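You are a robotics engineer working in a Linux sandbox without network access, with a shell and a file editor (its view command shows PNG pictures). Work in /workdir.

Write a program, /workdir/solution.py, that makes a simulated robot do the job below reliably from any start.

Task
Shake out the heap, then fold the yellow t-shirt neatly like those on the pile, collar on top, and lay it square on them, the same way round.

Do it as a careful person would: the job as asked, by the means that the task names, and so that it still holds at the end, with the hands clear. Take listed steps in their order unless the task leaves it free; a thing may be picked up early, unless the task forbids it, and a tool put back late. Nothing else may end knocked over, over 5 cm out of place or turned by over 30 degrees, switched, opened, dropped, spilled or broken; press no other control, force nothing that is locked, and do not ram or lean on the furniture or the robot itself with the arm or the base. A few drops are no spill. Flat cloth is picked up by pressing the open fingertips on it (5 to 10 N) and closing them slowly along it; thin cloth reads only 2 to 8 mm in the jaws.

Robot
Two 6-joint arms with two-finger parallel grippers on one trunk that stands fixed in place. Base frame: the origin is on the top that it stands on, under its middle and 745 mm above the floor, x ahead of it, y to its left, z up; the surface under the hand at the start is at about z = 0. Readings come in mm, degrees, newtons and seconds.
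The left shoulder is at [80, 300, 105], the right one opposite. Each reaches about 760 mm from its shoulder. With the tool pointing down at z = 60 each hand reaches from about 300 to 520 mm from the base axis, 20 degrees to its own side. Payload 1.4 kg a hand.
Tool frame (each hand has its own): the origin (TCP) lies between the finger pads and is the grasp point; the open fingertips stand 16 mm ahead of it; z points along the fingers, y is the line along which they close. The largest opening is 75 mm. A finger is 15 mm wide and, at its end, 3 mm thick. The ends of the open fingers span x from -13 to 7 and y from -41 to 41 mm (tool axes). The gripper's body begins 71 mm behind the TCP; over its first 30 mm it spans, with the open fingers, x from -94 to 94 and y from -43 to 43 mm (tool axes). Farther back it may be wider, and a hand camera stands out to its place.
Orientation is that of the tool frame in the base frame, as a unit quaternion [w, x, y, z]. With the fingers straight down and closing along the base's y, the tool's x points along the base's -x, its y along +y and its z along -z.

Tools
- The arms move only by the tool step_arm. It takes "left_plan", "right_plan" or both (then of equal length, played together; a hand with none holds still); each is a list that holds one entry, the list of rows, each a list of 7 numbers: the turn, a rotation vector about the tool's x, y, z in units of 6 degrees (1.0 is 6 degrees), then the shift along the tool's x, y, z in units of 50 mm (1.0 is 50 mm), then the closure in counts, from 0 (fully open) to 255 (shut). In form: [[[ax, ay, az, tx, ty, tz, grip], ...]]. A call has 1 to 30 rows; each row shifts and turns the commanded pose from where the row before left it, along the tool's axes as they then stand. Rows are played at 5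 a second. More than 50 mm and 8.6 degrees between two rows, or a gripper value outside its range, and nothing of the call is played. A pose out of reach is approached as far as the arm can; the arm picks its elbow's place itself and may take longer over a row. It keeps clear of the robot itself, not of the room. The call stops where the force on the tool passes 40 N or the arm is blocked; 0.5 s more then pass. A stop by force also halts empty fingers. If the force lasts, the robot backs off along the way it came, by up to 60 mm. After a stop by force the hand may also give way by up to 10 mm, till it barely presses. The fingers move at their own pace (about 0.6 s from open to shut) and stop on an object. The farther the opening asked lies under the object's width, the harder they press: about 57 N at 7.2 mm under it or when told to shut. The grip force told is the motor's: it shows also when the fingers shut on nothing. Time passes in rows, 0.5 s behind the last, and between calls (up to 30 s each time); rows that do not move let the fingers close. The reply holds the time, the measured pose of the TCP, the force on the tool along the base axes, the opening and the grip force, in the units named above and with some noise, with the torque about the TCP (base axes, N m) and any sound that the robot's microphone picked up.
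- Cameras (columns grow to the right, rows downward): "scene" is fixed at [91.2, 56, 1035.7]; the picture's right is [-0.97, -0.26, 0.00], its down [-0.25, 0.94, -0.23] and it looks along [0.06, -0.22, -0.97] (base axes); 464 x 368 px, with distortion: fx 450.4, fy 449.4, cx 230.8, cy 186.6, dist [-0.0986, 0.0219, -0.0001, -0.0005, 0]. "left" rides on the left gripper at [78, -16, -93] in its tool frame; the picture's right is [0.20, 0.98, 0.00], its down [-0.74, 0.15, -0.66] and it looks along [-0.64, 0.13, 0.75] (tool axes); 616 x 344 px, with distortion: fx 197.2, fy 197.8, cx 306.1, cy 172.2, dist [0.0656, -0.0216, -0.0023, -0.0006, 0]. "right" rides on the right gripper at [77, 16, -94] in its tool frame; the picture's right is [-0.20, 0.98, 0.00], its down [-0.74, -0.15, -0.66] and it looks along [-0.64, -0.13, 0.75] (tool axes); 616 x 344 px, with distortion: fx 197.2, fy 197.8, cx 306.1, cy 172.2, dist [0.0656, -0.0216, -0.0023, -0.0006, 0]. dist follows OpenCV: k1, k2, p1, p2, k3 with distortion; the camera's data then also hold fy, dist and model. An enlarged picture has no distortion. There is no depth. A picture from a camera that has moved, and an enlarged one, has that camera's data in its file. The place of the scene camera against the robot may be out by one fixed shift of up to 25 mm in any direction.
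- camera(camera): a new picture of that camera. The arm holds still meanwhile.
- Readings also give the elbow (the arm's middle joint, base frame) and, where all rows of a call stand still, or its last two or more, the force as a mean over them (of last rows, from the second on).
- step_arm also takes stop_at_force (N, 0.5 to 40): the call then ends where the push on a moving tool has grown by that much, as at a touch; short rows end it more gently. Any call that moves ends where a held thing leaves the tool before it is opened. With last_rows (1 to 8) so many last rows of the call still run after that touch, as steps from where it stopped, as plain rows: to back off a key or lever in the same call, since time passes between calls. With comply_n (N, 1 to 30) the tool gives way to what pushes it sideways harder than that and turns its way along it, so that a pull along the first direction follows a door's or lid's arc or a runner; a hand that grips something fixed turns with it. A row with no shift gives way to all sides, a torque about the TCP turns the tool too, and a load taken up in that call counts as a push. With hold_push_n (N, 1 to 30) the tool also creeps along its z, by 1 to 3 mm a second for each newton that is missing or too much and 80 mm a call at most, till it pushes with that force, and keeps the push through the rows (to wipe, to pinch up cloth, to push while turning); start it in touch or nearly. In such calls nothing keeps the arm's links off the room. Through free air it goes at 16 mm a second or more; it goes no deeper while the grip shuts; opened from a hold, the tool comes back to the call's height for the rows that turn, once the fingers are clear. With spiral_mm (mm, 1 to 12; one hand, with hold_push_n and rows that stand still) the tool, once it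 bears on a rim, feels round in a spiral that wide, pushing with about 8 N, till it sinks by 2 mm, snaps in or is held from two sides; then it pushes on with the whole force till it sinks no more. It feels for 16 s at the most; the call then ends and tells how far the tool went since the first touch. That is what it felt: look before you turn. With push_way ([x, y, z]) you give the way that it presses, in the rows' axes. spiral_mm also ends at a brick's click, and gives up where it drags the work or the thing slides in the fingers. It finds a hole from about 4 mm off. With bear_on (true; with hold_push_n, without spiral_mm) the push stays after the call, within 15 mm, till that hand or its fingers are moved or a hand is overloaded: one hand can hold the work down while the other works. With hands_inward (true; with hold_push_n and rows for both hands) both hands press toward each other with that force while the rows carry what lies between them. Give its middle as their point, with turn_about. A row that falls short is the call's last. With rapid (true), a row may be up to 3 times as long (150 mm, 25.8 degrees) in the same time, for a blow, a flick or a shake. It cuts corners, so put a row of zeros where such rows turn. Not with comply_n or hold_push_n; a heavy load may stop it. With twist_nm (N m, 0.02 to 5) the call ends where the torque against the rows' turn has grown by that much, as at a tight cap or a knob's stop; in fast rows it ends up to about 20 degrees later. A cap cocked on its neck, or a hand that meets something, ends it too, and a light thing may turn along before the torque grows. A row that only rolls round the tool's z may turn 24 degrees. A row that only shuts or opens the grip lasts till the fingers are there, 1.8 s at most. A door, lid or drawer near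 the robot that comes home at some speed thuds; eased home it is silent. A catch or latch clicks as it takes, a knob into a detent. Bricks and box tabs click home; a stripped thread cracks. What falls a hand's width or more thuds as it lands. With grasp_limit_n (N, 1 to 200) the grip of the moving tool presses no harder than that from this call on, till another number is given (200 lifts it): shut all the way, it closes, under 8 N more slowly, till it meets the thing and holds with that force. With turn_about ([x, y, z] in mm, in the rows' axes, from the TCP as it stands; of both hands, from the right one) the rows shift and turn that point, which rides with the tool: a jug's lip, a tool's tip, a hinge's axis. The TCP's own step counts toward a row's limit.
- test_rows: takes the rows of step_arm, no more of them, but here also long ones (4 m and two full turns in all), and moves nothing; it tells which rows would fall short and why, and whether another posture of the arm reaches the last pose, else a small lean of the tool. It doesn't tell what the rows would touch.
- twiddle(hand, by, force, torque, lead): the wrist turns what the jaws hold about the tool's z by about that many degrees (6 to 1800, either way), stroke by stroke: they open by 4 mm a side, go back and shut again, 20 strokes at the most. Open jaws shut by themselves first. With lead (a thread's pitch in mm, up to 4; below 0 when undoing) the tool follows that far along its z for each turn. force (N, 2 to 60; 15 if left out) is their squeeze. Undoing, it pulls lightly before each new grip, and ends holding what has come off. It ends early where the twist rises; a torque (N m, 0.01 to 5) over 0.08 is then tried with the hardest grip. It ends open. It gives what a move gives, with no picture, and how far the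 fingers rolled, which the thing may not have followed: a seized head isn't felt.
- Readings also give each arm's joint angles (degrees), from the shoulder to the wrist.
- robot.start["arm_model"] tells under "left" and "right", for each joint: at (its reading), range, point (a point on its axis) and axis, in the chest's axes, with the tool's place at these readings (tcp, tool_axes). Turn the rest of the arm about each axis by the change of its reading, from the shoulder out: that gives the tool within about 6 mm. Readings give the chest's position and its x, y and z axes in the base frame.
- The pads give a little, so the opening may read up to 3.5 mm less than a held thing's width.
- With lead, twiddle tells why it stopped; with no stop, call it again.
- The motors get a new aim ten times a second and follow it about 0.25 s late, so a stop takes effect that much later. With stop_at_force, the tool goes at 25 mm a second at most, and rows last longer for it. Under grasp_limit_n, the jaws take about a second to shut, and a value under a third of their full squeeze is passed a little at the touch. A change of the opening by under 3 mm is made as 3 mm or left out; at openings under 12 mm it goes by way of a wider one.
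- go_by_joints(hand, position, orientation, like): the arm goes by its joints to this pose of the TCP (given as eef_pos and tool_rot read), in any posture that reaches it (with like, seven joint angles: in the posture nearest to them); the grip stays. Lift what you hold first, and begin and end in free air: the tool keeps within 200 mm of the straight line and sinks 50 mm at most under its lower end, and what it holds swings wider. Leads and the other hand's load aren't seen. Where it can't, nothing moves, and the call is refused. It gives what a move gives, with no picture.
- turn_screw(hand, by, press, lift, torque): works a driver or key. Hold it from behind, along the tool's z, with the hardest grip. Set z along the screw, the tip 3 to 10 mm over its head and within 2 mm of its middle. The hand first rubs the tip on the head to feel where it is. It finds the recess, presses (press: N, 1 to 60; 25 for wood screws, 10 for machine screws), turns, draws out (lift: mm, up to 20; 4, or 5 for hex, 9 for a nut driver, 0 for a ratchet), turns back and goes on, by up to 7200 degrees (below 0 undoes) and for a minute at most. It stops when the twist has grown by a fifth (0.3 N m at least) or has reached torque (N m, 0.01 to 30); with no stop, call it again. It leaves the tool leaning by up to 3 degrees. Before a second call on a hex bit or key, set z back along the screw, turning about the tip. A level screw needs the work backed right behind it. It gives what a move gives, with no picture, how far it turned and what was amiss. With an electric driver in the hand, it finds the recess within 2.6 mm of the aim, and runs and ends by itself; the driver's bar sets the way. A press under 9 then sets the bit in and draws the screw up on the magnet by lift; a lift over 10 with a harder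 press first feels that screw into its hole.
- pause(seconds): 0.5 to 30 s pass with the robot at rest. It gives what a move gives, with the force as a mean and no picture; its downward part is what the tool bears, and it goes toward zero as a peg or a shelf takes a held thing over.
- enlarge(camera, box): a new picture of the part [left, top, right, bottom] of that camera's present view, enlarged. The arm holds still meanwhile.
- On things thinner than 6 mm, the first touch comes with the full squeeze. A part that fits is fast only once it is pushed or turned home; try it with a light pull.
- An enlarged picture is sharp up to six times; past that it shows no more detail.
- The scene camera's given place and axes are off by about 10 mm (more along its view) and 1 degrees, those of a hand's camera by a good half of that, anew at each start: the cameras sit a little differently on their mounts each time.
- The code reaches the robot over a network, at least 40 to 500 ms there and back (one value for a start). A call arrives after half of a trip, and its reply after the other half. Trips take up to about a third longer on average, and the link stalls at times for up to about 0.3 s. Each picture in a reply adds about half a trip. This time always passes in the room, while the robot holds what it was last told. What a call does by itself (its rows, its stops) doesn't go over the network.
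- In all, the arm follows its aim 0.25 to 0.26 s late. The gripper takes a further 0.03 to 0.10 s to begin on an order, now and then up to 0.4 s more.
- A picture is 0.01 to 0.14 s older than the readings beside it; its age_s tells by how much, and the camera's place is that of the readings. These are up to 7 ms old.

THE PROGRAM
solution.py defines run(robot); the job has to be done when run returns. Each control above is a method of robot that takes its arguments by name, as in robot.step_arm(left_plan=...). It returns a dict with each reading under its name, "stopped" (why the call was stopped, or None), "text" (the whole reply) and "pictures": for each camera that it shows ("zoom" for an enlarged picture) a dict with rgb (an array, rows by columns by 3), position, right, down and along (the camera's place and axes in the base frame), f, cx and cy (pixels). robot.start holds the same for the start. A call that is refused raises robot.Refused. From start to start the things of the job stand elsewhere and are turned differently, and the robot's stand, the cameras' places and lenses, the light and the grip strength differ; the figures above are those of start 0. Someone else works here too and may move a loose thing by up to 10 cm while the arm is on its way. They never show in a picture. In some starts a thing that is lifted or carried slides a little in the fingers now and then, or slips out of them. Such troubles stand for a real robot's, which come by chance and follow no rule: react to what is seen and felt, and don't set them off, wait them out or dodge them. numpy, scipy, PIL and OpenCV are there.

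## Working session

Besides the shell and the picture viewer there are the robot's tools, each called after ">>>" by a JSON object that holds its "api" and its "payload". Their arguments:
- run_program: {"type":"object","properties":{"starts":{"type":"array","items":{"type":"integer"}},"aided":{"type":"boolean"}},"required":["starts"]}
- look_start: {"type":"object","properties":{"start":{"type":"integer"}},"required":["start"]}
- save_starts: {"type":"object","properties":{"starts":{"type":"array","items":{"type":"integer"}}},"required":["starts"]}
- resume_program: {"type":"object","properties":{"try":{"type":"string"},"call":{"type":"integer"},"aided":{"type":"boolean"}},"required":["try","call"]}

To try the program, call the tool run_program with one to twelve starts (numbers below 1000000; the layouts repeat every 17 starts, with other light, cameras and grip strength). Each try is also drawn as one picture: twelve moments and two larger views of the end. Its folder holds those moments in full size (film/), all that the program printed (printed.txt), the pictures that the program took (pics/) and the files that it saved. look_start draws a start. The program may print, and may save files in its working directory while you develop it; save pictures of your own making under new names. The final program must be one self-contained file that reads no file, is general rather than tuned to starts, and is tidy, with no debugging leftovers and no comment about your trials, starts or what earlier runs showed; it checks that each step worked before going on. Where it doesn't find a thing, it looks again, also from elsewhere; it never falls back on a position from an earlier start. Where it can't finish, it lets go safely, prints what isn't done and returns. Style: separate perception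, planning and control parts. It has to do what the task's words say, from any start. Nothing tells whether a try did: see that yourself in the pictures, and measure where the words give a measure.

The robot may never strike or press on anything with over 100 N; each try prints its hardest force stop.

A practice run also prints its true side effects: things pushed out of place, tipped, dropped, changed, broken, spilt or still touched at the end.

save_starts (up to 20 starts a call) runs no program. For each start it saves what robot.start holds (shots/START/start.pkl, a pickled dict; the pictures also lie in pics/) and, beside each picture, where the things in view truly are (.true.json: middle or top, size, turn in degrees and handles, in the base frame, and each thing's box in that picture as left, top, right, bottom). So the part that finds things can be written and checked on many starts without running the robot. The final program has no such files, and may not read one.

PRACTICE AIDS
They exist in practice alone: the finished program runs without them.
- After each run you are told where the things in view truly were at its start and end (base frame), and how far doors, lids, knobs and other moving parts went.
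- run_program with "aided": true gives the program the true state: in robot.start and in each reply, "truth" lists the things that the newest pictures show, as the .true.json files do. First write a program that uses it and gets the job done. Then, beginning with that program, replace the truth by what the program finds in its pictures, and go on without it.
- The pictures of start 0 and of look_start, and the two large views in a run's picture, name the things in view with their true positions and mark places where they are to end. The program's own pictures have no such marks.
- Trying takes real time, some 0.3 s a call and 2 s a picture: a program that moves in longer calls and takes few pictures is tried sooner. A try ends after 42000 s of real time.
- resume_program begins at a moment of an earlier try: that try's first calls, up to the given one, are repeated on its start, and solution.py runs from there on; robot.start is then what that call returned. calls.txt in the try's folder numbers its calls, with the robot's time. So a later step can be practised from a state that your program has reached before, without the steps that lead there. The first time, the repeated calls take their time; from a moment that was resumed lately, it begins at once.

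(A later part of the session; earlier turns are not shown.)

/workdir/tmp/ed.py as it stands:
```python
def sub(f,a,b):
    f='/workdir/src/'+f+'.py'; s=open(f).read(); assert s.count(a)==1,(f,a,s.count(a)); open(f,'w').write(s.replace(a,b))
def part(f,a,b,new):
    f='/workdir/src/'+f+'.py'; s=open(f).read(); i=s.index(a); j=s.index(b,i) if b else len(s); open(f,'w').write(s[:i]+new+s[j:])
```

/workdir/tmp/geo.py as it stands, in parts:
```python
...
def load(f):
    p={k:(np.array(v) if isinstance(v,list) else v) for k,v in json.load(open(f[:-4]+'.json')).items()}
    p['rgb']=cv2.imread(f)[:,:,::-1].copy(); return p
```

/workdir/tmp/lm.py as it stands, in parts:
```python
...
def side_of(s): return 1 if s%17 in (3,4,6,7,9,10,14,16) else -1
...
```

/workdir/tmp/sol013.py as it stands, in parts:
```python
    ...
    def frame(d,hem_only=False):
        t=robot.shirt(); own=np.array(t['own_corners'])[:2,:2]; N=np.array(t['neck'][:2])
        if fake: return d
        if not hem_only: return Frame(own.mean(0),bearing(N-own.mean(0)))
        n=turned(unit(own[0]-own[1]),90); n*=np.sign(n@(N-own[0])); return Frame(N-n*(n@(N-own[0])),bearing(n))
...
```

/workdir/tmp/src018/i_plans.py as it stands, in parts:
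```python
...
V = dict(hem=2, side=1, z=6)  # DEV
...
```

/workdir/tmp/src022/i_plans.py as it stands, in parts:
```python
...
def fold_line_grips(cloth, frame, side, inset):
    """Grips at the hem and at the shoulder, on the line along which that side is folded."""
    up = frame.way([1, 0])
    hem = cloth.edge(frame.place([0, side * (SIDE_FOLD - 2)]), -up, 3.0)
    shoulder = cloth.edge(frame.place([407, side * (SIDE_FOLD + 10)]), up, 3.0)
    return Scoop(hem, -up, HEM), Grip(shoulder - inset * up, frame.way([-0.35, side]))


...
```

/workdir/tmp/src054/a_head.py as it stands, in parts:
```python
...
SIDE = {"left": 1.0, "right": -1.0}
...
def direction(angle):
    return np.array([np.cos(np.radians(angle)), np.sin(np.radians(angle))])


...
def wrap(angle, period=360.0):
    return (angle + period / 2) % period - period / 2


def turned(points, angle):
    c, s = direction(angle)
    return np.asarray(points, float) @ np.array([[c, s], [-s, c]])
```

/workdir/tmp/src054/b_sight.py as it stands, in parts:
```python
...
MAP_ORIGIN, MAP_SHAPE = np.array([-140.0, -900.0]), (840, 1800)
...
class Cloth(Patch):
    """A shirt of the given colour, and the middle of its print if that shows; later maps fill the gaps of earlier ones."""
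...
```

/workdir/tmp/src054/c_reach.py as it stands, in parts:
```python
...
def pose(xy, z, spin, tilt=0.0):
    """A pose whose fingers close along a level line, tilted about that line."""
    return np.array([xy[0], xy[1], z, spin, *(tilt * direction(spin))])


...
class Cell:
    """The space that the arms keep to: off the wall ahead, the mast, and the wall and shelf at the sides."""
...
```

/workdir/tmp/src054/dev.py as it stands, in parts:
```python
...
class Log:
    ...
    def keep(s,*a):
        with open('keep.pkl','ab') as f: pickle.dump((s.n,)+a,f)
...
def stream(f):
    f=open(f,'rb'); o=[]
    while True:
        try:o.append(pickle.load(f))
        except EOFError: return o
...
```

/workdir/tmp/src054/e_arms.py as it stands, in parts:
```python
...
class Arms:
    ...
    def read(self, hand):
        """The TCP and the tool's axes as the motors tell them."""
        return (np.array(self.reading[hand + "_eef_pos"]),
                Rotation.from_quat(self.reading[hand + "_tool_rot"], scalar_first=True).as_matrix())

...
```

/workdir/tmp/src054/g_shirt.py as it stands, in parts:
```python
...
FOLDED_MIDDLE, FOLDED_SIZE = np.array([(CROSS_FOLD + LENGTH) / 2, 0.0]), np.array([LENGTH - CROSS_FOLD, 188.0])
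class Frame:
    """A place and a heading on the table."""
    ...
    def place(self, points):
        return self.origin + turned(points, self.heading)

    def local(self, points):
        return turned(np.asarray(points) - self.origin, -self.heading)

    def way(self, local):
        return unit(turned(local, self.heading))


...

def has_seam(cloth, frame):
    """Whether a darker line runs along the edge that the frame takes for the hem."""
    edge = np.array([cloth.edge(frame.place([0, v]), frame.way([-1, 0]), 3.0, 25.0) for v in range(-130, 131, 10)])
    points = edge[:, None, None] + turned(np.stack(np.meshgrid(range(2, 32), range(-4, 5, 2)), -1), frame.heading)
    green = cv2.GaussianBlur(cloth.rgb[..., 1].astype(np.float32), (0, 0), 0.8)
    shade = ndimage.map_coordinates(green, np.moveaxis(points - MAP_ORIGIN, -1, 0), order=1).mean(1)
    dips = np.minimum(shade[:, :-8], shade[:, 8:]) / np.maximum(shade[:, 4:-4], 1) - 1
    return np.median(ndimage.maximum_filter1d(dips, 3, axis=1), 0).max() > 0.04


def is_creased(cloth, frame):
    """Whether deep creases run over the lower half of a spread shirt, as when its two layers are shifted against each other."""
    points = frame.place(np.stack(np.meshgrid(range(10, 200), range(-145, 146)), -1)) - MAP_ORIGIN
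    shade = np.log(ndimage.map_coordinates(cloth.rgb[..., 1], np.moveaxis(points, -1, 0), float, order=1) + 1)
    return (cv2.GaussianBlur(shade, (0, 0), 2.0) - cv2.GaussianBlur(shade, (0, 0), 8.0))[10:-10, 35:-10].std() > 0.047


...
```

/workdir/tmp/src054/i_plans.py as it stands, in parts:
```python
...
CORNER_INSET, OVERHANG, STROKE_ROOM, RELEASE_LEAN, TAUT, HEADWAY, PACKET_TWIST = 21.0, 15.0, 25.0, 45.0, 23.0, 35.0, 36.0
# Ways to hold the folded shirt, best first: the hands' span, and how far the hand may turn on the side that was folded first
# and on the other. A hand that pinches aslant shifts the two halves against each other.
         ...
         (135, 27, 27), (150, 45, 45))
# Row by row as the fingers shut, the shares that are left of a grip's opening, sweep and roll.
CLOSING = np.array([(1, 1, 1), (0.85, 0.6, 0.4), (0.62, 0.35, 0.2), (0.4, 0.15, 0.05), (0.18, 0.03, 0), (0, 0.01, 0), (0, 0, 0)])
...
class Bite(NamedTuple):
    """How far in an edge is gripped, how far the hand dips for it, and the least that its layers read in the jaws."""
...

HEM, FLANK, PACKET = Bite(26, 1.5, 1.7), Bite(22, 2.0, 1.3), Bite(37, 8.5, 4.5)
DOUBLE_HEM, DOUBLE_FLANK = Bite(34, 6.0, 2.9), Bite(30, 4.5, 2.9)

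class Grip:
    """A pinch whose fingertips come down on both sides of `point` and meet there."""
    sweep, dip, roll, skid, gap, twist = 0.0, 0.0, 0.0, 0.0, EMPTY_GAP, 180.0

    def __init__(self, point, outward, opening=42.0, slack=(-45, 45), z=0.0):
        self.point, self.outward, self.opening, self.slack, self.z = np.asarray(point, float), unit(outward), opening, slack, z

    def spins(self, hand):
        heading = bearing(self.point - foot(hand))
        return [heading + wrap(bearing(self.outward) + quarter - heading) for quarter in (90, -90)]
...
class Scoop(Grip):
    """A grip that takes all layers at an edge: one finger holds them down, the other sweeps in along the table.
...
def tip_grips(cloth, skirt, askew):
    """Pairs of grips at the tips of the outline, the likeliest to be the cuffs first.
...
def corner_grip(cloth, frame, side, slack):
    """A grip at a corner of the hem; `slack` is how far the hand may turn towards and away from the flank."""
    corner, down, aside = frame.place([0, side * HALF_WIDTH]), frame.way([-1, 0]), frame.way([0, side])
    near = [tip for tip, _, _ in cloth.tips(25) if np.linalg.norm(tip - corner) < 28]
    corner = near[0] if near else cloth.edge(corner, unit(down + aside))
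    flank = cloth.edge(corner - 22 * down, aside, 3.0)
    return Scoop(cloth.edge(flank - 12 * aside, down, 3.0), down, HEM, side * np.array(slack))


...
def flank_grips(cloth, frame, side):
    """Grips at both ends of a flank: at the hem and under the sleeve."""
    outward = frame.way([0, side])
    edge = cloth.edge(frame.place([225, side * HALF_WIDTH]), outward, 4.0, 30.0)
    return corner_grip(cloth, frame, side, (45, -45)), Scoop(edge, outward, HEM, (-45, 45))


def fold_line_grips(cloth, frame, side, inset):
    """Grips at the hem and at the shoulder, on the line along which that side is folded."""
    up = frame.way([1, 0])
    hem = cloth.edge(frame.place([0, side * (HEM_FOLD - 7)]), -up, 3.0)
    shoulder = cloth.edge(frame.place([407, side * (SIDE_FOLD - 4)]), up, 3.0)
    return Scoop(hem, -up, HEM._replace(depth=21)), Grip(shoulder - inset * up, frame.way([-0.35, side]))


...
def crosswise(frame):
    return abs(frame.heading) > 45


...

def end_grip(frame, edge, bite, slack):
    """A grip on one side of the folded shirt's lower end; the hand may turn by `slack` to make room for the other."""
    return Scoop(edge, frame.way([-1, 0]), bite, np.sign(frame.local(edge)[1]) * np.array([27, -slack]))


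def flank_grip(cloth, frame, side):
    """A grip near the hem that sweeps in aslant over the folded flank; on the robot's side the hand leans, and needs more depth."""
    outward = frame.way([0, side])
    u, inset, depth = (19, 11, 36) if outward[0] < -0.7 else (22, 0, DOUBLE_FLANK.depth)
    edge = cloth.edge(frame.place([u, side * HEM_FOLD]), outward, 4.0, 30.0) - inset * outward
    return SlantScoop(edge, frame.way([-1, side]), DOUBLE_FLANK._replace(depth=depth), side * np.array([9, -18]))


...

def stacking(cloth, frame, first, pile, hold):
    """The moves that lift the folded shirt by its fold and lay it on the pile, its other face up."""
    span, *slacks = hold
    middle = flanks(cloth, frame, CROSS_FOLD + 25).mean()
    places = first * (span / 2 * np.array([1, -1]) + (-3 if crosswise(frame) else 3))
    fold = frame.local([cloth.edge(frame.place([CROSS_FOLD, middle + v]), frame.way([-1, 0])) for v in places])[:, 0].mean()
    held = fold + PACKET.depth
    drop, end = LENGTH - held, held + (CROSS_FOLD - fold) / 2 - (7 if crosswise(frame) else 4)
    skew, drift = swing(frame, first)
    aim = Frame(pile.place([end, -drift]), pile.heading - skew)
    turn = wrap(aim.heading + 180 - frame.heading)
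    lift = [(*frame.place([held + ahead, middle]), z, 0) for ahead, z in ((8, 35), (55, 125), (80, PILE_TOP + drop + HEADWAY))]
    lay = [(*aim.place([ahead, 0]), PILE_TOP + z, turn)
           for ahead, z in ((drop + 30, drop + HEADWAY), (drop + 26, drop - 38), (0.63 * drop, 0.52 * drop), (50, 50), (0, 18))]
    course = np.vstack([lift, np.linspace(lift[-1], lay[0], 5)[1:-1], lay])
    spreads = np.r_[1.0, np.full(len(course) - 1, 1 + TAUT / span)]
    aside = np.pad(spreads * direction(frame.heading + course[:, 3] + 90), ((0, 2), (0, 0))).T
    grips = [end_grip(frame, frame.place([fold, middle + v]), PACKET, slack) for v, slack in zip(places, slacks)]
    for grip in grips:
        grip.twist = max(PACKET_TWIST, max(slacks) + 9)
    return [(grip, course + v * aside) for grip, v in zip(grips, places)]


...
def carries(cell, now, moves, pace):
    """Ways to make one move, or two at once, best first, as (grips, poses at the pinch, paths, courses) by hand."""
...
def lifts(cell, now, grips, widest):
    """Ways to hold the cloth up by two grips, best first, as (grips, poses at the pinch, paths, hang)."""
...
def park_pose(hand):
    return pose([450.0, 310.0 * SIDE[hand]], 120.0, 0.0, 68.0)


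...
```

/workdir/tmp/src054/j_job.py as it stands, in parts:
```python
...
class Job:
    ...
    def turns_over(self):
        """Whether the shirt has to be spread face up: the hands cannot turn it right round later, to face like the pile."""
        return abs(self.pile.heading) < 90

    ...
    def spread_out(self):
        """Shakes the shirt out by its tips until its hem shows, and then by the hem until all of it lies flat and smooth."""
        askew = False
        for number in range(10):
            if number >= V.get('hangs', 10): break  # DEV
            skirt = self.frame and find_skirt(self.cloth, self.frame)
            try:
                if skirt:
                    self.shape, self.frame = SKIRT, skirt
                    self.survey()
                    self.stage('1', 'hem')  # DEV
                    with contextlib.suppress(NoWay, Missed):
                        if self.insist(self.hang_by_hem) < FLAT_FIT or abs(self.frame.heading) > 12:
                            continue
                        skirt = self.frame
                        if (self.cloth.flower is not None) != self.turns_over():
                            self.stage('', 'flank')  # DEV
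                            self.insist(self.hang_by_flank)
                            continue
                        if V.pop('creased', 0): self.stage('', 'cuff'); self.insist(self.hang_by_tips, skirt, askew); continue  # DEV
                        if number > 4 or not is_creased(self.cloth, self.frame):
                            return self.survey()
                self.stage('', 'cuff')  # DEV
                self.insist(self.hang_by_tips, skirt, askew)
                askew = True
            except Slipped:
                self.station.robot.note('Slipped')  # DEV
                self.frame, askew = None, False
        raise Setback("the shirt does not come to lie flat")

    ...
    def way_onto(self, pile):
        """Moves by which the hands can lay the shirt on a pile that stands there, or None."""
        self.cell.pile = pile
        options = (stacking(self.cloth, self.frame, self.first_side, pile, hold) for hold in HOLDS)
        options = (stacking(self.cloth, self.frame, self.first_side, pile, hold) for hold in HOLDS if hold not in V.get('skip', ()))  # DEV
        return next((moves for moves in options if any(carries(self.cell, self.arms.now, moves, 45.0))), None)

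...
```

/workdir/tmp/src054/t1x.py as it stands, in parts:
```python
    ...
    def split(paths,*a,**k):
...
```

View /workdir/tmp/a.png

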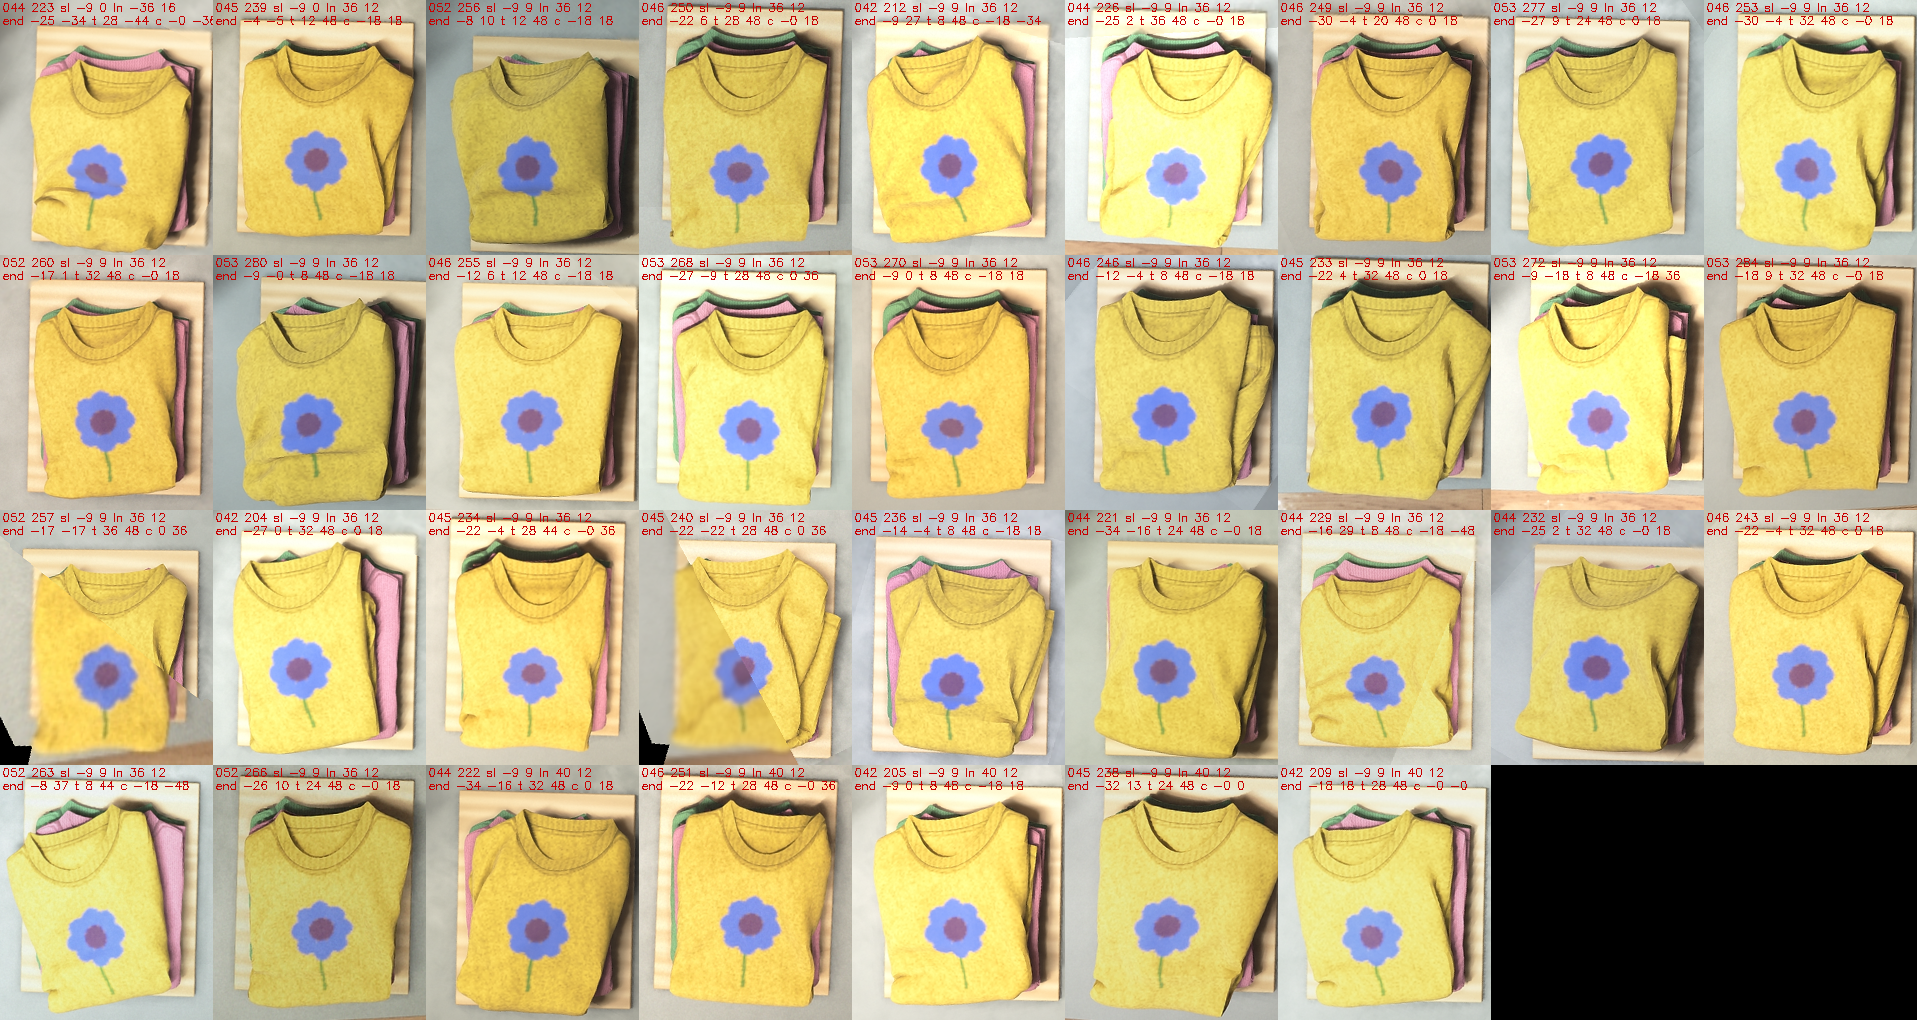

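```bash
cd /workdir; cat src/e_arms.py | sed -n 1,132p; for s in 273 283 287 281 286; do echo $s; awk '{c=$4; k=(c=="step_arm")?".":(c=="go_by_joints")?"J":(c=="camera")?"c":(c=="enlarge")?"z":"?"; printf k}' runs/054_start$s/calls.txt; echo; done
```

```text
from c_reach import *
# =============================================================================
# Control: the arms
# =============================================================================


class Arms:
    """Keeps the commanded poses of both hands and plays planned paths."""

    def __init__(self, robot):
        self.robot = robot
        self.cell = Cell()
        self.reading = robot.start
        self.aim = {hand: self.read(hand) for hand in SIDE}
        self.now = {hand: self.true_pose(hand, self.aim[hand], 0.0) for hand in SIDE}
        self.opening = {hand: OPEN for hand in SIDE}
        self.way_back, self.adrift = {}, set(SIDE)

    def read(self, hand):
        """The TCP and the tool's axes as the motors tell them."""
        return (np.array(self.reading[hand + "_eef_pos"]),
                Rotation.from_quat(self.reading[hand + "_tool_rot"], scalar_first=True).as_matrix())

    def true_pose(self, hand, tool, near_spin):
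        return pose_from_axes(*offset_tool(hand, *tool, self.cell.offsets[hand]), near_spin)

    def measured(self, hand):
        return self.true_pose(hand, self.read(hand), self.now[hand][3])

    def set_offsets(self, offsets):
        self.cell.offsets = offsets
        self.now = {hand: self.true_pose(hand, self.aim[hand], self.now[hand][3]) for hand in SIDE}

    def gap(self, hand):
        return self.reading[hand + "_finger_gap"]

    def holds(self, hand):
        return self.opening[hand] == 0 and self.gap(hand) >= EMPTY_GAP

    def force(self, hand):
        return np.array(self.reading[hand + "_contact_force"])

    def move(self, keys, pace=70.0, firm=(), opening=None, turn_pace=20.0, **options):
        """Moves the hands through their key poses, `pace` mm a row."""
        paths = self.cell.rows(self.now, keys, firm, pace, turn_pace)
        if paths is None:
            raise NoWay(f"no clear path for the {' and '.join(keys)} hand")
        self.play(paths, opening, **options)

    def play(self, paths, opening=None, **options):
        """Plays paths that begin at the present poses; `opening` gives a hand one opening, or one a row."""
        count = len(next(iter(paths.values()))) - 1
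        gaps = {hand: np.broadcast_to((opening or {}).get(hand, self.opening[hand]), count) for hand in paths}
        done, restarts, holding = 0, 0, list(filter(self.holds, paths))
        while done < count:
            part = {hand: np.vstack([self.now[hand], path[done + 1:done + 25]]) for hand, path in paths.items()}
            played, trouble = self.send(part, {hand: gaps[hand][done:done + 24] for hand in paths}, options)
            done += played
            self.way_back = {hand: np.vstack([self.now[hand], path[max(done - 1, 0)::-1]]) for hand, path in paths.items()}
            if any(self.opening[hand] == 0 and not self.holds(hand) for hand in holding):
                raise Slipped("the shirt slipped from the fingers")
            if trouble and "left the tool" in trouble and restarts < 5:
                restarts += 1
            elif trouble and "stop_at_force" in options:
                return
            elif trouble and "out of reach" in trouble and restarts < 5:
                restarts, done = restarts + 1, done + 1
            elif trouble:
                if "blocked" in trouble:
                    self.send({hand: path[:3] for hand, path in self.way_back.items()},
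                              {hand: np.full(2, self.opening[hand]) for hand in paths}, {})
                raise (Bumped if "force" in trouble or "blocked" in trouble else Setback)(trouble)

    def send(self, paths, gaps, options):
        """One call of step_arm: gives the number of rows that were played in full, and what cut it short."""
        cuts = np.ceil(spacing(paths, 140.0, 18.0) * 0.8 + 1e-6)
        for path in paths.values():
            turns = Rotation.from_matrix(tool_axes(path))
            cuts = np.maximum.reduce([cuts, np.ceil(np.degrees((turns[:-1].inv() * turns[1:]).magnitude()) / 23.5),
                                      np.ceil(np.linalg.norm(np.diff(path[:, :3], axis=0), axis=1) / 140.0)])
        cuts = cuts[np.cumsum(cuts) <= 30]
        ticks = np.interp(np.arange(cuts.sum() + 1), np.r_[0, np.cumsum(cuts)], np.arange(len(cuts) + 1))
        rows, aims = {}, {}
        for hand, path in paths.items():
            path = resample(path, ticks)
            points, axes = offset_tool(hand, path[:, :3], tool_axes(path), -self.cell.offsets[hand])
            points[0], axes[0] = self.aim[hand]
            aims[hand], turns = list(zip(points, axes)), Rotation.from_matrix(axes)
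            rows[hand] = np.c_[(turns[:-1].inv() * turns[1:]).as_rotvec(degrees=True) / 6.0,
                               turns[:-1].inv().apply(np.diff(points, axis=0)) / 50.0,
                               np.round(255 * (1 - np.clip(gaps[hand][ticks[:-1].astype(int)] / OPEN, 0, 1)))]
        every = np.vstack(list(rows.values()))
        if np.linalg.norm(every[:, :3], axis=1).max() > 1.42 or np.linalg.norm(every[:, 3:6], axis=1).max() > 0.99:
            options = dict(options, rapid=True)
        self.reading = self.robot.step_arm(**{hand + "_plan": [part.tolist()] for hand, part in rows.items()}, **options)
        short = "; ".join(line for line in self.reading["text"].splitlines() if "out of reach" in line)
        trouble = self.reading["stopped"] or short
        row = re.search(r"row (\d+)", trouble)
        last = min(int(row.group(1)), len(ticks) - 1) if row else len(ticks) - 1
        played = int(ticks[last - bool(trouble)])
        for hand, path in paths.items():
            self.aim[hand], self.now[hand] = aims[hand][last], resample(path, [ticks[last]])[0]
            self.opening[hand] = float(gaps[hand][min(played, len(cuts) - 1)])
        for hand in SIDE:
            if self.reading["stopped"] or hand + " hand" in short:
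                self.aim[hand], self.now[hand] = self.read(hand), self.measured(hand)
                self.adrift.add(hand)
        return played, trouble

    def follow(self, legs, opening):
        """Plays paths through free air, where an aim that is only roughly known can be put right."""
        for paths in legs:
            self.play(paths, opening)
        for hand in sorted(self.adrift.intersection(set().union(*legs))):
            self.settle(hand)

    def grip(self, opening, **options):
        self.play({hand: np.tile(self.now[hand], (2, 1)) for hand in opening}, opening, **options)

    def settle(self, hand):
        """Sets the robot's aim to the one kept here. Rows are relative, so the two part at a stop and while the hand pushes."""
        tcp, axes = self.aim[hand]
        try:
            self.reading = self.robot.go_by_joints(
                hand=hand, position=tcp.tolist(), orientation=Rotation.from_matrix(axes).as_quat(scalar_first=True).tolist(),
                like=self.reading[hand + "_joint angles"])
            self.adrift.discard(hand)
        except self.robot.Refused as refusal:
            self.robot.note('refused', refusal)  # DEV
            self.aim[hand] = (self.read(hand)[0], axes)
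            self.now[hand] = self.true_pose(hand, self.aim[hand], self.now[hand][3])
            self.adrift.add(hand)
273
.JJcc.c.c.z...Jz...J..Jz...Jz...Jz...J.J..Jz...Jz...J..Jz...J.c.cz.Jc.........JJczzzz.c.c.c.c.c.c.c.c.c..c.c.c.c.c.c.c.c.c.czzzz.c.........czzzzzz.c.c.c.c.c.c.c..c.c.c.c.c.c.c.czzzz.c.........czzzz.c.........czzzz.c.........J......JJczzzz.c..................czz.c.........J.czz.c............czz.czz...........J.c............J.c.
283
.JJcc.c.c...Jz...J.J..Jz...Jz...J..Jz...Jz.z...J.c.cz.Jc...........JJczzzz.c..c.c.c.c.c.c.c.c.c..c.c.c.c.c.c.c.c.c.czzzz.c..c.........czzzz.c..c..c.c.c.c.c.c.c..c.c.c.c.c.c.c.czzzz.c..c..c........czzzz.c..c..c........czzzz.c.........JJczz.c..c........J.Jczz..c..........czz.czz...........J.c............J.c.
287
.JJcc.c.c...Jz...J.J.z...Jz...Jz.z..c.c.czz.Jc.............JJczzzz.c.c.c.c.c.c.c.c.c..c.c.c.c.c.c.c.c.c.czzzz.c.........czzzz.c.c.c.c.c.c.c..c.c.c.c.c.c.c.czzzz.c..........czzzz.c.........czz.c........czz.c........cz.c.......J.cz.c...........czz.czz............J.c.
281
.JJcc.c.c...Jz...Jz...J..Jz...J.Jz...J...J..Jz...J.Jc.c.cz.c..........JJczzzz.c..c.c.c.c.c.c.c.c.c..c.c.c.c.c.c.c.c.c.czzzz.c..c.........czzzz.c..c..c.c.c.c.c.c.c..c.c.c.c.c.c.c.czzzz.c..c..c...........czzzz.c..c........czzzz..c..........cz.c.....J.c..........J.Jczz.c.c.........czz.c.czz.c.........J.czz..........J.c............J.c........J.c.........J.c.......J.c.
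286
.JJcc.c.c...J...J...J..J.Jz...Jz...J..Jz...Jz...J.Jc.cz.c............JJczzzzzz.c.c.c.c.c.c.c.c.c..c.c.c.c.c.c.c.c.c.czzzzzz.c.........czzzz.c..c.c.c.c.c.c.c..c.c.c.c.c.c.c.czzzz.c..c...........czzzz.c..........czzzz.c.........cz.c..........J.czz.c.c...........czz.c.czz.c...........J.czz.c...........J.c...........J.c..........J.c.
```

```bash
cd /workdir/runs; sed -n 268,304p 054_start281/calls.txt | tr '\n' ';'; echo; ls 054_start281/film; sed -n 208,272p 054_start273/calls.txt | tr '\n' ';'; echo; sed -n 255,275p 054_start283/calls.txt | tr '\n' ';'; echo; grep -A8 "located half" 052_start264/log.txt | cut -c1-260; python - <<'E'
import json
for f in ('054_start281/pics/282_left.json','054_start281/pics/066_left.json','054_start281/pics/068_left.json','054_start281/pics/274_right.json','054_start281/pics/274_left.json'):
    try: d=json.load(open(f)); print(f,d['position'],d['along'])
    except Exception as e: print(e)
E
ls 054_start281/pics | grep png | sed -n '95,125p' | tr '\n' ' '
```

```text
268 428.3 s camera;269 434.1 s step_arm;270 434.4 s camera;271 436.5 s step_arm;272 437.5 s step_arm;273 438.6 s step_arm;274 444.9 s step_arm;275 450.7 s step_arm;276 453.3 s step_arm;277 454.7 s step_arm;278 456.0 s step_arm;279 459.6 s step_arm;280 459.9 s camera;281 460.6 s enlarge;282 461.0 s enlarge;283 463.4 s step_arm;284 463.6 s camera;285 466.4 s step_arm;286 466.7 s camera;287 467.6 s enlarge;288 468.0 s enlarge;289 470.4 s step_arm;290 470.6 s camera;291 473.1 s step_arm;292 474.6 s step_arm;293 476.5 s step_arm;294 478.1 s step_arm;295 479.4 s step_arm;296 480.7 s step_arm;297 481.9 s step_arm;298 483.2 s step_arm;299 485.0 s step_arm;300 485.9 s go_by_joints;301 488.2 s step_arm;302 488.4 s camera;303 489.3 s enlarge;304 489.6 s enlarge;
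00_0s.png
01_32s.png
02_68s.png
03_93s.png
04_145s.png
05_195s.png
06_284s.png
07_345s.png
08_425s.png
09_460s.png
10_515s.png
11_582s.png
208 308.5 s step_arm;209 308.8 s camera;210 309.6 s enlarge;211 309.9 s enlarge;212 310.3 s enlarge;213 310.6 s enlarge;214 315.4 s step_arm;215 315.6 s camera;216 317.7 s step_arm;217 318.8 s step_arm;218 320.0 s step_arm;219 321.2 s step_arm;220 322.3 s step_arm;221 323.9 s step_arm;222 325.0 s step_arm;223 326.2 s step_arm;224 327.6 s step_arm;225 328.6 s go_by_joints;226 330.1 s step_arm;227 331.5 s step_arm;228 332.5 s step_arm;229 333.8 s step_arm;230 335.2 s step_arm;231 338.4 s step_arm;232 339.4 s go_by_joints;233 340.3 s go_by_joints;234 340.6 s camera;235 341.4 s enlarge;236 341.7 s enlarge;237 342.0 s enlarge;238 342.4 s enlarge;239 347.1 s step_arm;240 347.3 s camera;241 349.5 s step_arm;242 350.6 s step_arm;243 351.7 s step_arm;244 352.9 s step_arm;245 354.9 s step_arm;246 356.1 s step_arm;247 357.2 s step_arm;248 358.7 s step_arm;249 360.2 s step_arm;250 361.1 s step_arm;251 362.3 s step_arm;252 363.4 s step_arm;253 364.6 s step_arm;254 366.1 s step_arm;255 369.4 s step_arm;256 370.8 s step_arm;257 372.2 s step_arm;258 374.6 s step_arm;259 374.8 s camera;260 375.7 s enlarge;261 376.0 s enlarge;262 379.1 s step_arm;263 379.3 s camera;264 382.5 s step_arm;265 383.8 s step_arm;266 385.9 s step_arm;267 391.5 s step_arm;268 394.4 s step_arm;269 395.8 s step_arm;270 396.9 s step_arm;271 398.4 s step_arm;272 400.0 s step_arm;
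255 383.1 s camera;256 383.8 s enlarge;257 384.1 s enlarge;258 391.3 s step_arm;259 393.1 s step_arm;260 393.3 s camera;261 395.3 s step_arm;262 396.2 s step_arm;263 397.1 s step_arm;264 398.2 s step_arm;265 400.1 s step_arm;266 405.6 s step_arm;267 406.8 s step_arm;268 408.1 s step_arm;269 409.5 s step_arm;270 412.6 s step_arm;271 412.8 s camera;272 413.6 s enlarge;273 414.0 s enlarge;274 415.9 s step_arm;275 416.1 s camera;
# located half [314.1 186.5] -93.2 0.89 34994.0
# packet [216.1 179.2]
246 step_arm real=2273 t=311.7 left_plan=8 rapid=True | l [-46.8, 577.3, 291.1] F=[1, 0, -2] gap=0.0
247 camera real=2274 t=None camera=left
# pile [ 56.2 589. ] -15.6 0.97 36256.0 [293.2   0.8] []
# goal [414.8 114.6] 8.425785700359597
248 step_arm real=2277 t=314.4 left_plan=3 rapid=True | l [54.2, 586.3, 137.2] F=[0, 0, 1] gap=74.7
249 step_arm real=2277 t=315.6 left_plan=3 | l [54.9, 586.7, 78.1] F=[-2, -1, 2] gap=74.7
# over pile [ 57.  588.9  60. ] [-1.7 -0.9  2.2]
054_start281/pics/282_left.json [-123.7, 522.9, 360.4] [0.6324, 0.5256, -0.5691]
054_start281/pics/066_left.json [-96.4, 540.6, 359.5] [0.7043, 0.437, -0.5594]
054_start281/pics/068_left.json [-125.9, 512.4, 358.7] [0.6404, 0.5277, -0.5581]
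[Errno 2] No such file or directory: '054_start281/pics/274_right.json'
054_start281/pics/274_left.json [-127.6, 512.7, 359.3] [0.6333, 0.5313, -0.5628]
298_scene.png 299_zoom.png 300_zoom.png 302_left.png 304_scene.png 315_scene.png 316_zoom.png 317_zoom.png 319_left.png 321_scene.png 322_zoom.png 323_zoom.png 325_left.png 337_scene.png 338_zoom.png 339_zoom.png 352_left.png 368_left.png 380_left.png 392_left.png 403_left.png 
```

```bash
cd /workdir/tmp; cat > e65.py <<'E'
from ed import *
part('g_shirt','def has_seam(','def is_creased(','''def hem_lines(cloth, frame, nearest, farthest):
    """At places along the edge that the frame takes for the hem, how much darker than its surroundings the cloth is at each depth."""
    edge = np.array([cloth.edge(frame.place([0, v]), frame.way([-1, 0]), 3.0, 25.0) for v in range(-130, 131, 10)])
    points = edge[:, None, None] + turned(np.stack(np.meshgrid(range(nearest - 4, farthest + 4), range(-4, 5, 2)), -1), frame.heading)
    green = cv2.GaussianBlur(cloth.rgb[..., 1].astype(np.float32), (0, 0), 0.8)
    shade = ndimage.map_coordinates(green, np.moveaxis(points - MAP_ORIGIN, -1, 0), order=1).mean(1)
    return np.minimum(shade[:, :-8], shade[:, 8:]) / np.maximum(shade[:, 4:-4], 1) - 1


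def has_seam(cloth, frame):
    return np.median(ndimage.maximum_filter1d(hem_lines(cloth, frame, 6, 28), 3, axis=1), 0).max() > 0.04


def hem_gapes(cloth, frame):
    """Whether the upper layer's hem lies so far behind the lower one's that a grip at the edge would miss it."""
    return np.median(hem_lines(cloth, frame, 32, 62)[7:-7].max(1)) > 0.055


''')
sub('j_job','''                        if number > 4 or not is_creased(self.cloth, self.frame):
''','''                        gaping = number < 3 and self.turns_over() and hem_gapes(self.cloth, self.frame)
                        if number > 4 or not (gaping or is_creased(self.cloth, self.frame)):
''')
sub('i_plans','HEM, FLANK, PACKET = Bite(26, 1.5, 1.7),','CORNER, HEM, FLANK, PACKET = Bite(26, 1.5, 2.15), Bite(21, 1.5, 1.7),')
sub('i_plans','down, 3.0), down, HEM, side * np.array(slack))','down, 3.0), down, CORNER, side * np.array(slack))')
sub('i_plans','Scoop(edge, outward, HEM, (-45, 45))','Scoop(edge, outward, CORNER._replace(gap=HEM.gap), (-45, 45))')
sub('i_plans','Scoop(hem, -up, HEM._replace(depth=21))','Scoop(hem, -up, HEM)')
part('i_plans','# Ways to hold the folded shirt','# Row by row as','')
sub('i_plans','''class Grip:
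''','''class Hold(NamedTuple):
    """The hands' span on the folded shirt, and how far the hand may turn on the side that was folded first and on the other.

    A hand that pinches aslant shifts the two halves against each other, but it spares the other hand a lean that would pleat them.
    """
    span: float
    first: float
    other: float
    other_least: float = -27.0


ASLANT_HOLDS = [Hold(124, 9, 27, 27), Hold(131, 9, 27, 27)]
HOLDS = [Hold(124, 9, 9), Hold(124, 9, 18), Hold(131, 9, 9), Hold(120, 9, 9), Hold(120, 9, 18), Hold(131, 9, 18), Hold(124, 9, 27),
         Hold(124, 18, 18), Hold(135, 18, 18), Hold(135, 27, 27), Hold(150, 45, 45)]


class Grip:
''')
part('i_plans','def end_grip(','def flank_grip(','''def end_grip(frame, edge, bite, most, least=-27.0):
    """A grip on one side of the folded shirt's lower end; the hand turns by `least` to `most` to make room for the other."""
    return Scoop(edge, frame.way([-1, 0]), bite, -np.sign(frame.local(edge)[1]) * np.array([least, most]))


''')
sub('i_plans','''def stacking(''','''def holds_for(frame):
    """Ways to hold the folded shirt, best first."""
    return ASLANT_HOLDS + HOLDS if crosswise(frame) else HOLDS


def stacking(''')
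sub('i_plans','''    span, *slacks = hold
''','')
sub('i_plans','first * (span / 2 * np.array([1, -1])','first * (hold.span / 2 * np.array([1, -1])')
sub('i_plans','1 + TAUT / span)','1 + TAUT / hold.span)')
sub('i_plans','''    grips = [end_grip(frame, frame.place([fold, middle + v]), PACKET, slack) for v, slack in zip(places, slacks)]
''','''    turns = ([hold.first], [hold.other, hold.other_least])
    grips = [end_grip(frame, frame.place([fold, middle + v]), PACKET, *limits) for v, limits in zip(places, turns)]
''')
sub('i_plans','max(PACKET_TWIST, max(slacks) + 9)','max(PACKET_TWIST, hold.other + 9)')
sub('j_job','''pile, hold) for hold in HOLDS)
        options = (stacking(self.cloth, self.frame, self.first_side, pile, hold) for hold in HOLDS if hold not in V.get('skip', ()))  # DEV
''','''pile, hold) for hold in holds_for(self.frame))
''')
E
python e65.py; grep -n "\bHEM\b" ../src/[a-j]_*.py | cut -c1-170
cat > t19.py <<'E'
# replan T1 and the sleeve hang for the L starts of dev runs
from lm import *
from i_plans import *
import re
nums=lambda l:[float(x) for x in re.findall(r'-?\d+\.?\d*',l)]
fr=lambda l:(lambda v:Frame(np.array(v[:2]),v[2]))(nums(l))
for run in sys.argv[1].split(','):
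  for d in sorted(glob.glob(f'/workdir/runs/{run}_start*')):
    s=int(d.split('start')[-1])
    if side_of(s)!=1: continue
    fs=sorted(glob.glob(d+'/map_*.png')); T=open(d+'/log.txt').read().split('\n')
    last=lambda n:[f for f in fs if f.endswith(n+'.png')][-1]; line=lambda n:[l for l in T if l.startswith('# '+n)][-1]
    v=nums(line('pile [')); P=Frame(np.array(v[:2]),v[2],FOLDED_MIDDLE); H=fr(line('located half')); cloth=Cloth([load(last('half'))])
    C=Cell(); C.open_side=1; C.offsets=[k for k in stream(d+'/keep.pkl') if 'state' in k[:2]][-1][-2]; C.pile=P
    now={'left':pose([300,480],170,40,20),'right':park_pose('right')}
    for hold in holds_for(H):
        w=next(carries(C,now,stacking(cloth,H,-1,P,hold),45.),None)
        if w: break
    t=np.array([w[1]['left'],w[1]['right'],w[2]['left'][-1],w[2]['right'][-1]])
    sl=wrap(t[:2,3]-H.heading-90,180); lean=np.array([t[k,4:]@direction(t[k,3]) for k in range(4)]); cant=np.array([t[k,4:]@direction(t[k,3]+90) for k in range(4)])
    C.pile=None; c0=Cloth([load(last('hem'))]); F0=fr(line('located hem')); now={h:park_pose(h) for h in SIDE}
    k=next((k for k,g in enumerate(tip_grips(c0,F0,True)) if next(lifts(C,now,g,490),None)),None)
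    print(run,s,round(P.heading),tuple(hold),'sl',sl.round(),'ln',lean[:2].round(),'end',wrap(t[2:,3]-P.heading-90,180).round(),lean[2:].round(),cant[2:].round(),'| sleeves',k,[F0.local(g.point).round() for g in tip_grips(c0,F0,True)[k].values()],flush=True)
E
(time python t19.py 052,046) > o1.txt 2>&1 & python t19.py 053,045 > o2.txt 2>&1; wait; cat o1.txt o2.txt
```

```text
../src/i_plans.py:21:CORNER, HEM, FLANK, PACKET = Bite(26, 1.5, 2.15), Bite(21, 1.5, 1.7), Bite(22, 2.0, 1.3), Bite(37, 8.5, 4.5)
../src/i_plans.py:146:    return corner_grip(cloth, frame, side, (45, -45)), Scoop(edge, outward, CORNER._replace(gap=HEM.gap), (-45, 45))
../src/i_plans.py:154:    return Scoop(hem, -up, HEM), Grip(shoulder - inset * up, frame.way([-0.35, side]))
052 259 15 (124, 9, 27, 27) sl [  9. -27.] ln [40. -4.] end [-6. 12.] [ 28. -44.] [48. 48.] | sleeves 0 [array([290., 208.]), array([ 290., -210.])]
052 261 20 (124, 9, 27, 27) sl [  9. -27.] ln [40. 16.] end [-6. 12.] [ 36. -16.] [48. 48.] | sleeves 0 [array([290., 207.]), array([ 290., -206.])]
052 262 16 (124, 9, 27, 27) sl [  9. -27.] ln [40. 16.] end [-6. 12.] [ 36. -16.] [48. 48.] | sleeves 0 [array([290., 207.]), array([ 290., -201.])]
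052 264 8 (124, 9, 27, 27) sl [  9. -27.] ln [32. -4.] end [-6. 12.] [ 32. -16.] [48. 48.] | sleeves 0 [array([290., 161.]), array([ 290., -202.])]
052 265 13 (124, 9, 27, 27) sl [  9. -27.] ln [40. 12.] end [-6. 12.] [ 32. -16.] [48. 48.] | sleeves 0 [array([290., 209.]), array([ 290., -196.])]
052 269 14 (124, 9, 27, 27) sl [  9. -27.] ln [32. -0.] end [-6. 12.] [ 32. -16.] [48. 48.] | sleeves 0 [array([290., 196.]), array([ 290., -189.])]
046 247 7 (124, 9, 27, 27) sl [  9. -27.] ln [ 24. -16.] end [-6. 12.] [ 20. -44.] [48. 18.] | sleeves 0 [array([290., 172.]), array([ 290., -207.])]
046 248 12 (124, 9, 27, 27) sl [  9. -27.] ln [40. 16.] end [-6. 12.] [ 32. -16.] [48. 48.] | sleeves 0 [array([290., 193.]), array([ 290., -207.])]
046 252 13 (124, 9, 27, 27) sl [  9. -27.] ln [32.  0.] end [-6. 12.] [ 32. -16.] [48. 48.] | sleeves 0 [array([290., 205.]), array([ 290., -189.])]
046 254 10 (124, 9, 27, 27) sl [  9. -27.] ln [36.  4.] end [12. 12.] [48. -4.] [ 34. -18.] | sleeves 0 [array([290., 210.]), array([ 290., -184.])]
046 258 11 (124, 9, 27, 27) sl [  9. -27.] ln [36. -0.] end [-6. 12.] [ 32. -16.] [48. 48.] | sleeves 0 [array([290., 211.]), array([ 290., -209.])]

real	0m27.941s
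user	0m24.517s
sys	0m2.531s
053 271 11 (124, 9, 27, 27) sl [  9. -27.] ln [28. -8.] end [-6. 12.] [ 32. -16.] [48. 48.] | sleeves 0 [array([290., 204.]), array([ 290., -208.])]
053 275 13 (124, 9, 27, 27) sl [  9. -27.] ln [28. -8.] end [-6. 12.] [ 24. -40.] [48. 48.] | sleeves 0 [array([290., 179.]), array([ 290., -209.])]
053 276 14 (124, 9, 27, 27) sl [  9. -27.] ln [32.  0.] end [-6. 12.] [ 28. -44.] [48. 48.] | sleeves 0 [array([290., 187.]), array([ 290., -193.])]
053 278 19 (124, 9, 27, 27) sl [  9. -27.] ln [32. -0.] end [-6. 12.] [ 32. -16.] [48. 48.] | sleeves 0 [array([290., 210.]), array([ 290., -216.])]
053 279 15 (124, 9, 27, 27) sl [  9. -27.] ln [32. -4.] end [-6. 12.] [ 28. -40.] [48. 48.] | sleeves 0 [array([290., 204.]), array([ 290., -196.])]
053 282 12 (124, 9, 27, 27) sl [  9. -27.] ln [40.  0.] end [-6. 12.] [ 32. -16.] [48. 48.] | sleeves 0 [array([290., 205.]), array([ 290., -210.])]
045 235 14 (124, 9, 27, 27) sl [  9. -27.] ln [36. 32.] end [-6. 12.] [ 32. -16.] [48. 48.] | sleeves 0 [array([290., 209.]), array([ 290., -209.])]
045 237 12 (124, 9, 27, 27) sl [  9. -27.] ln [40.  4.] end [ 3. 12.] [44. -4.] [ 34. -18.] | sleeves 0 [array([290., 209.]), array([ 290., -198.])]
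045 241 13 (124, 9, 27, 27) sl [  9. -27.] ln [32. -0.] end [-6. 12.] [ 28. -40.] [48. 48.] | sleeves 0 [array([290., 186.]), array([ 290., -189.])]
045 242 11 (124, 9, 27, 27) sl [  9. -27.] ln [32. -0.] end [-6. 12.] [ 28. -16.] [48. 48.] | sleeves 0 [array([290., 207.]), array([ 290., -207.])]
045 244 18 (124, 9, 27, 27) sl [  9. -27.] ln [40.  8.] end [-6. 12.] [ 36. -16.] [48. 48.] | sleeves 0 [array([290., 212.]), array([ 290., -215.])]
045 245 16 (124, 9, 27, 27) sl [  9. -27.] ln [40. 16.] end [-6. 12.] [ 36. -16.] [48. 48.] | sleeves 0 [array([290., 214.]), array([ 290., -215.])]
```

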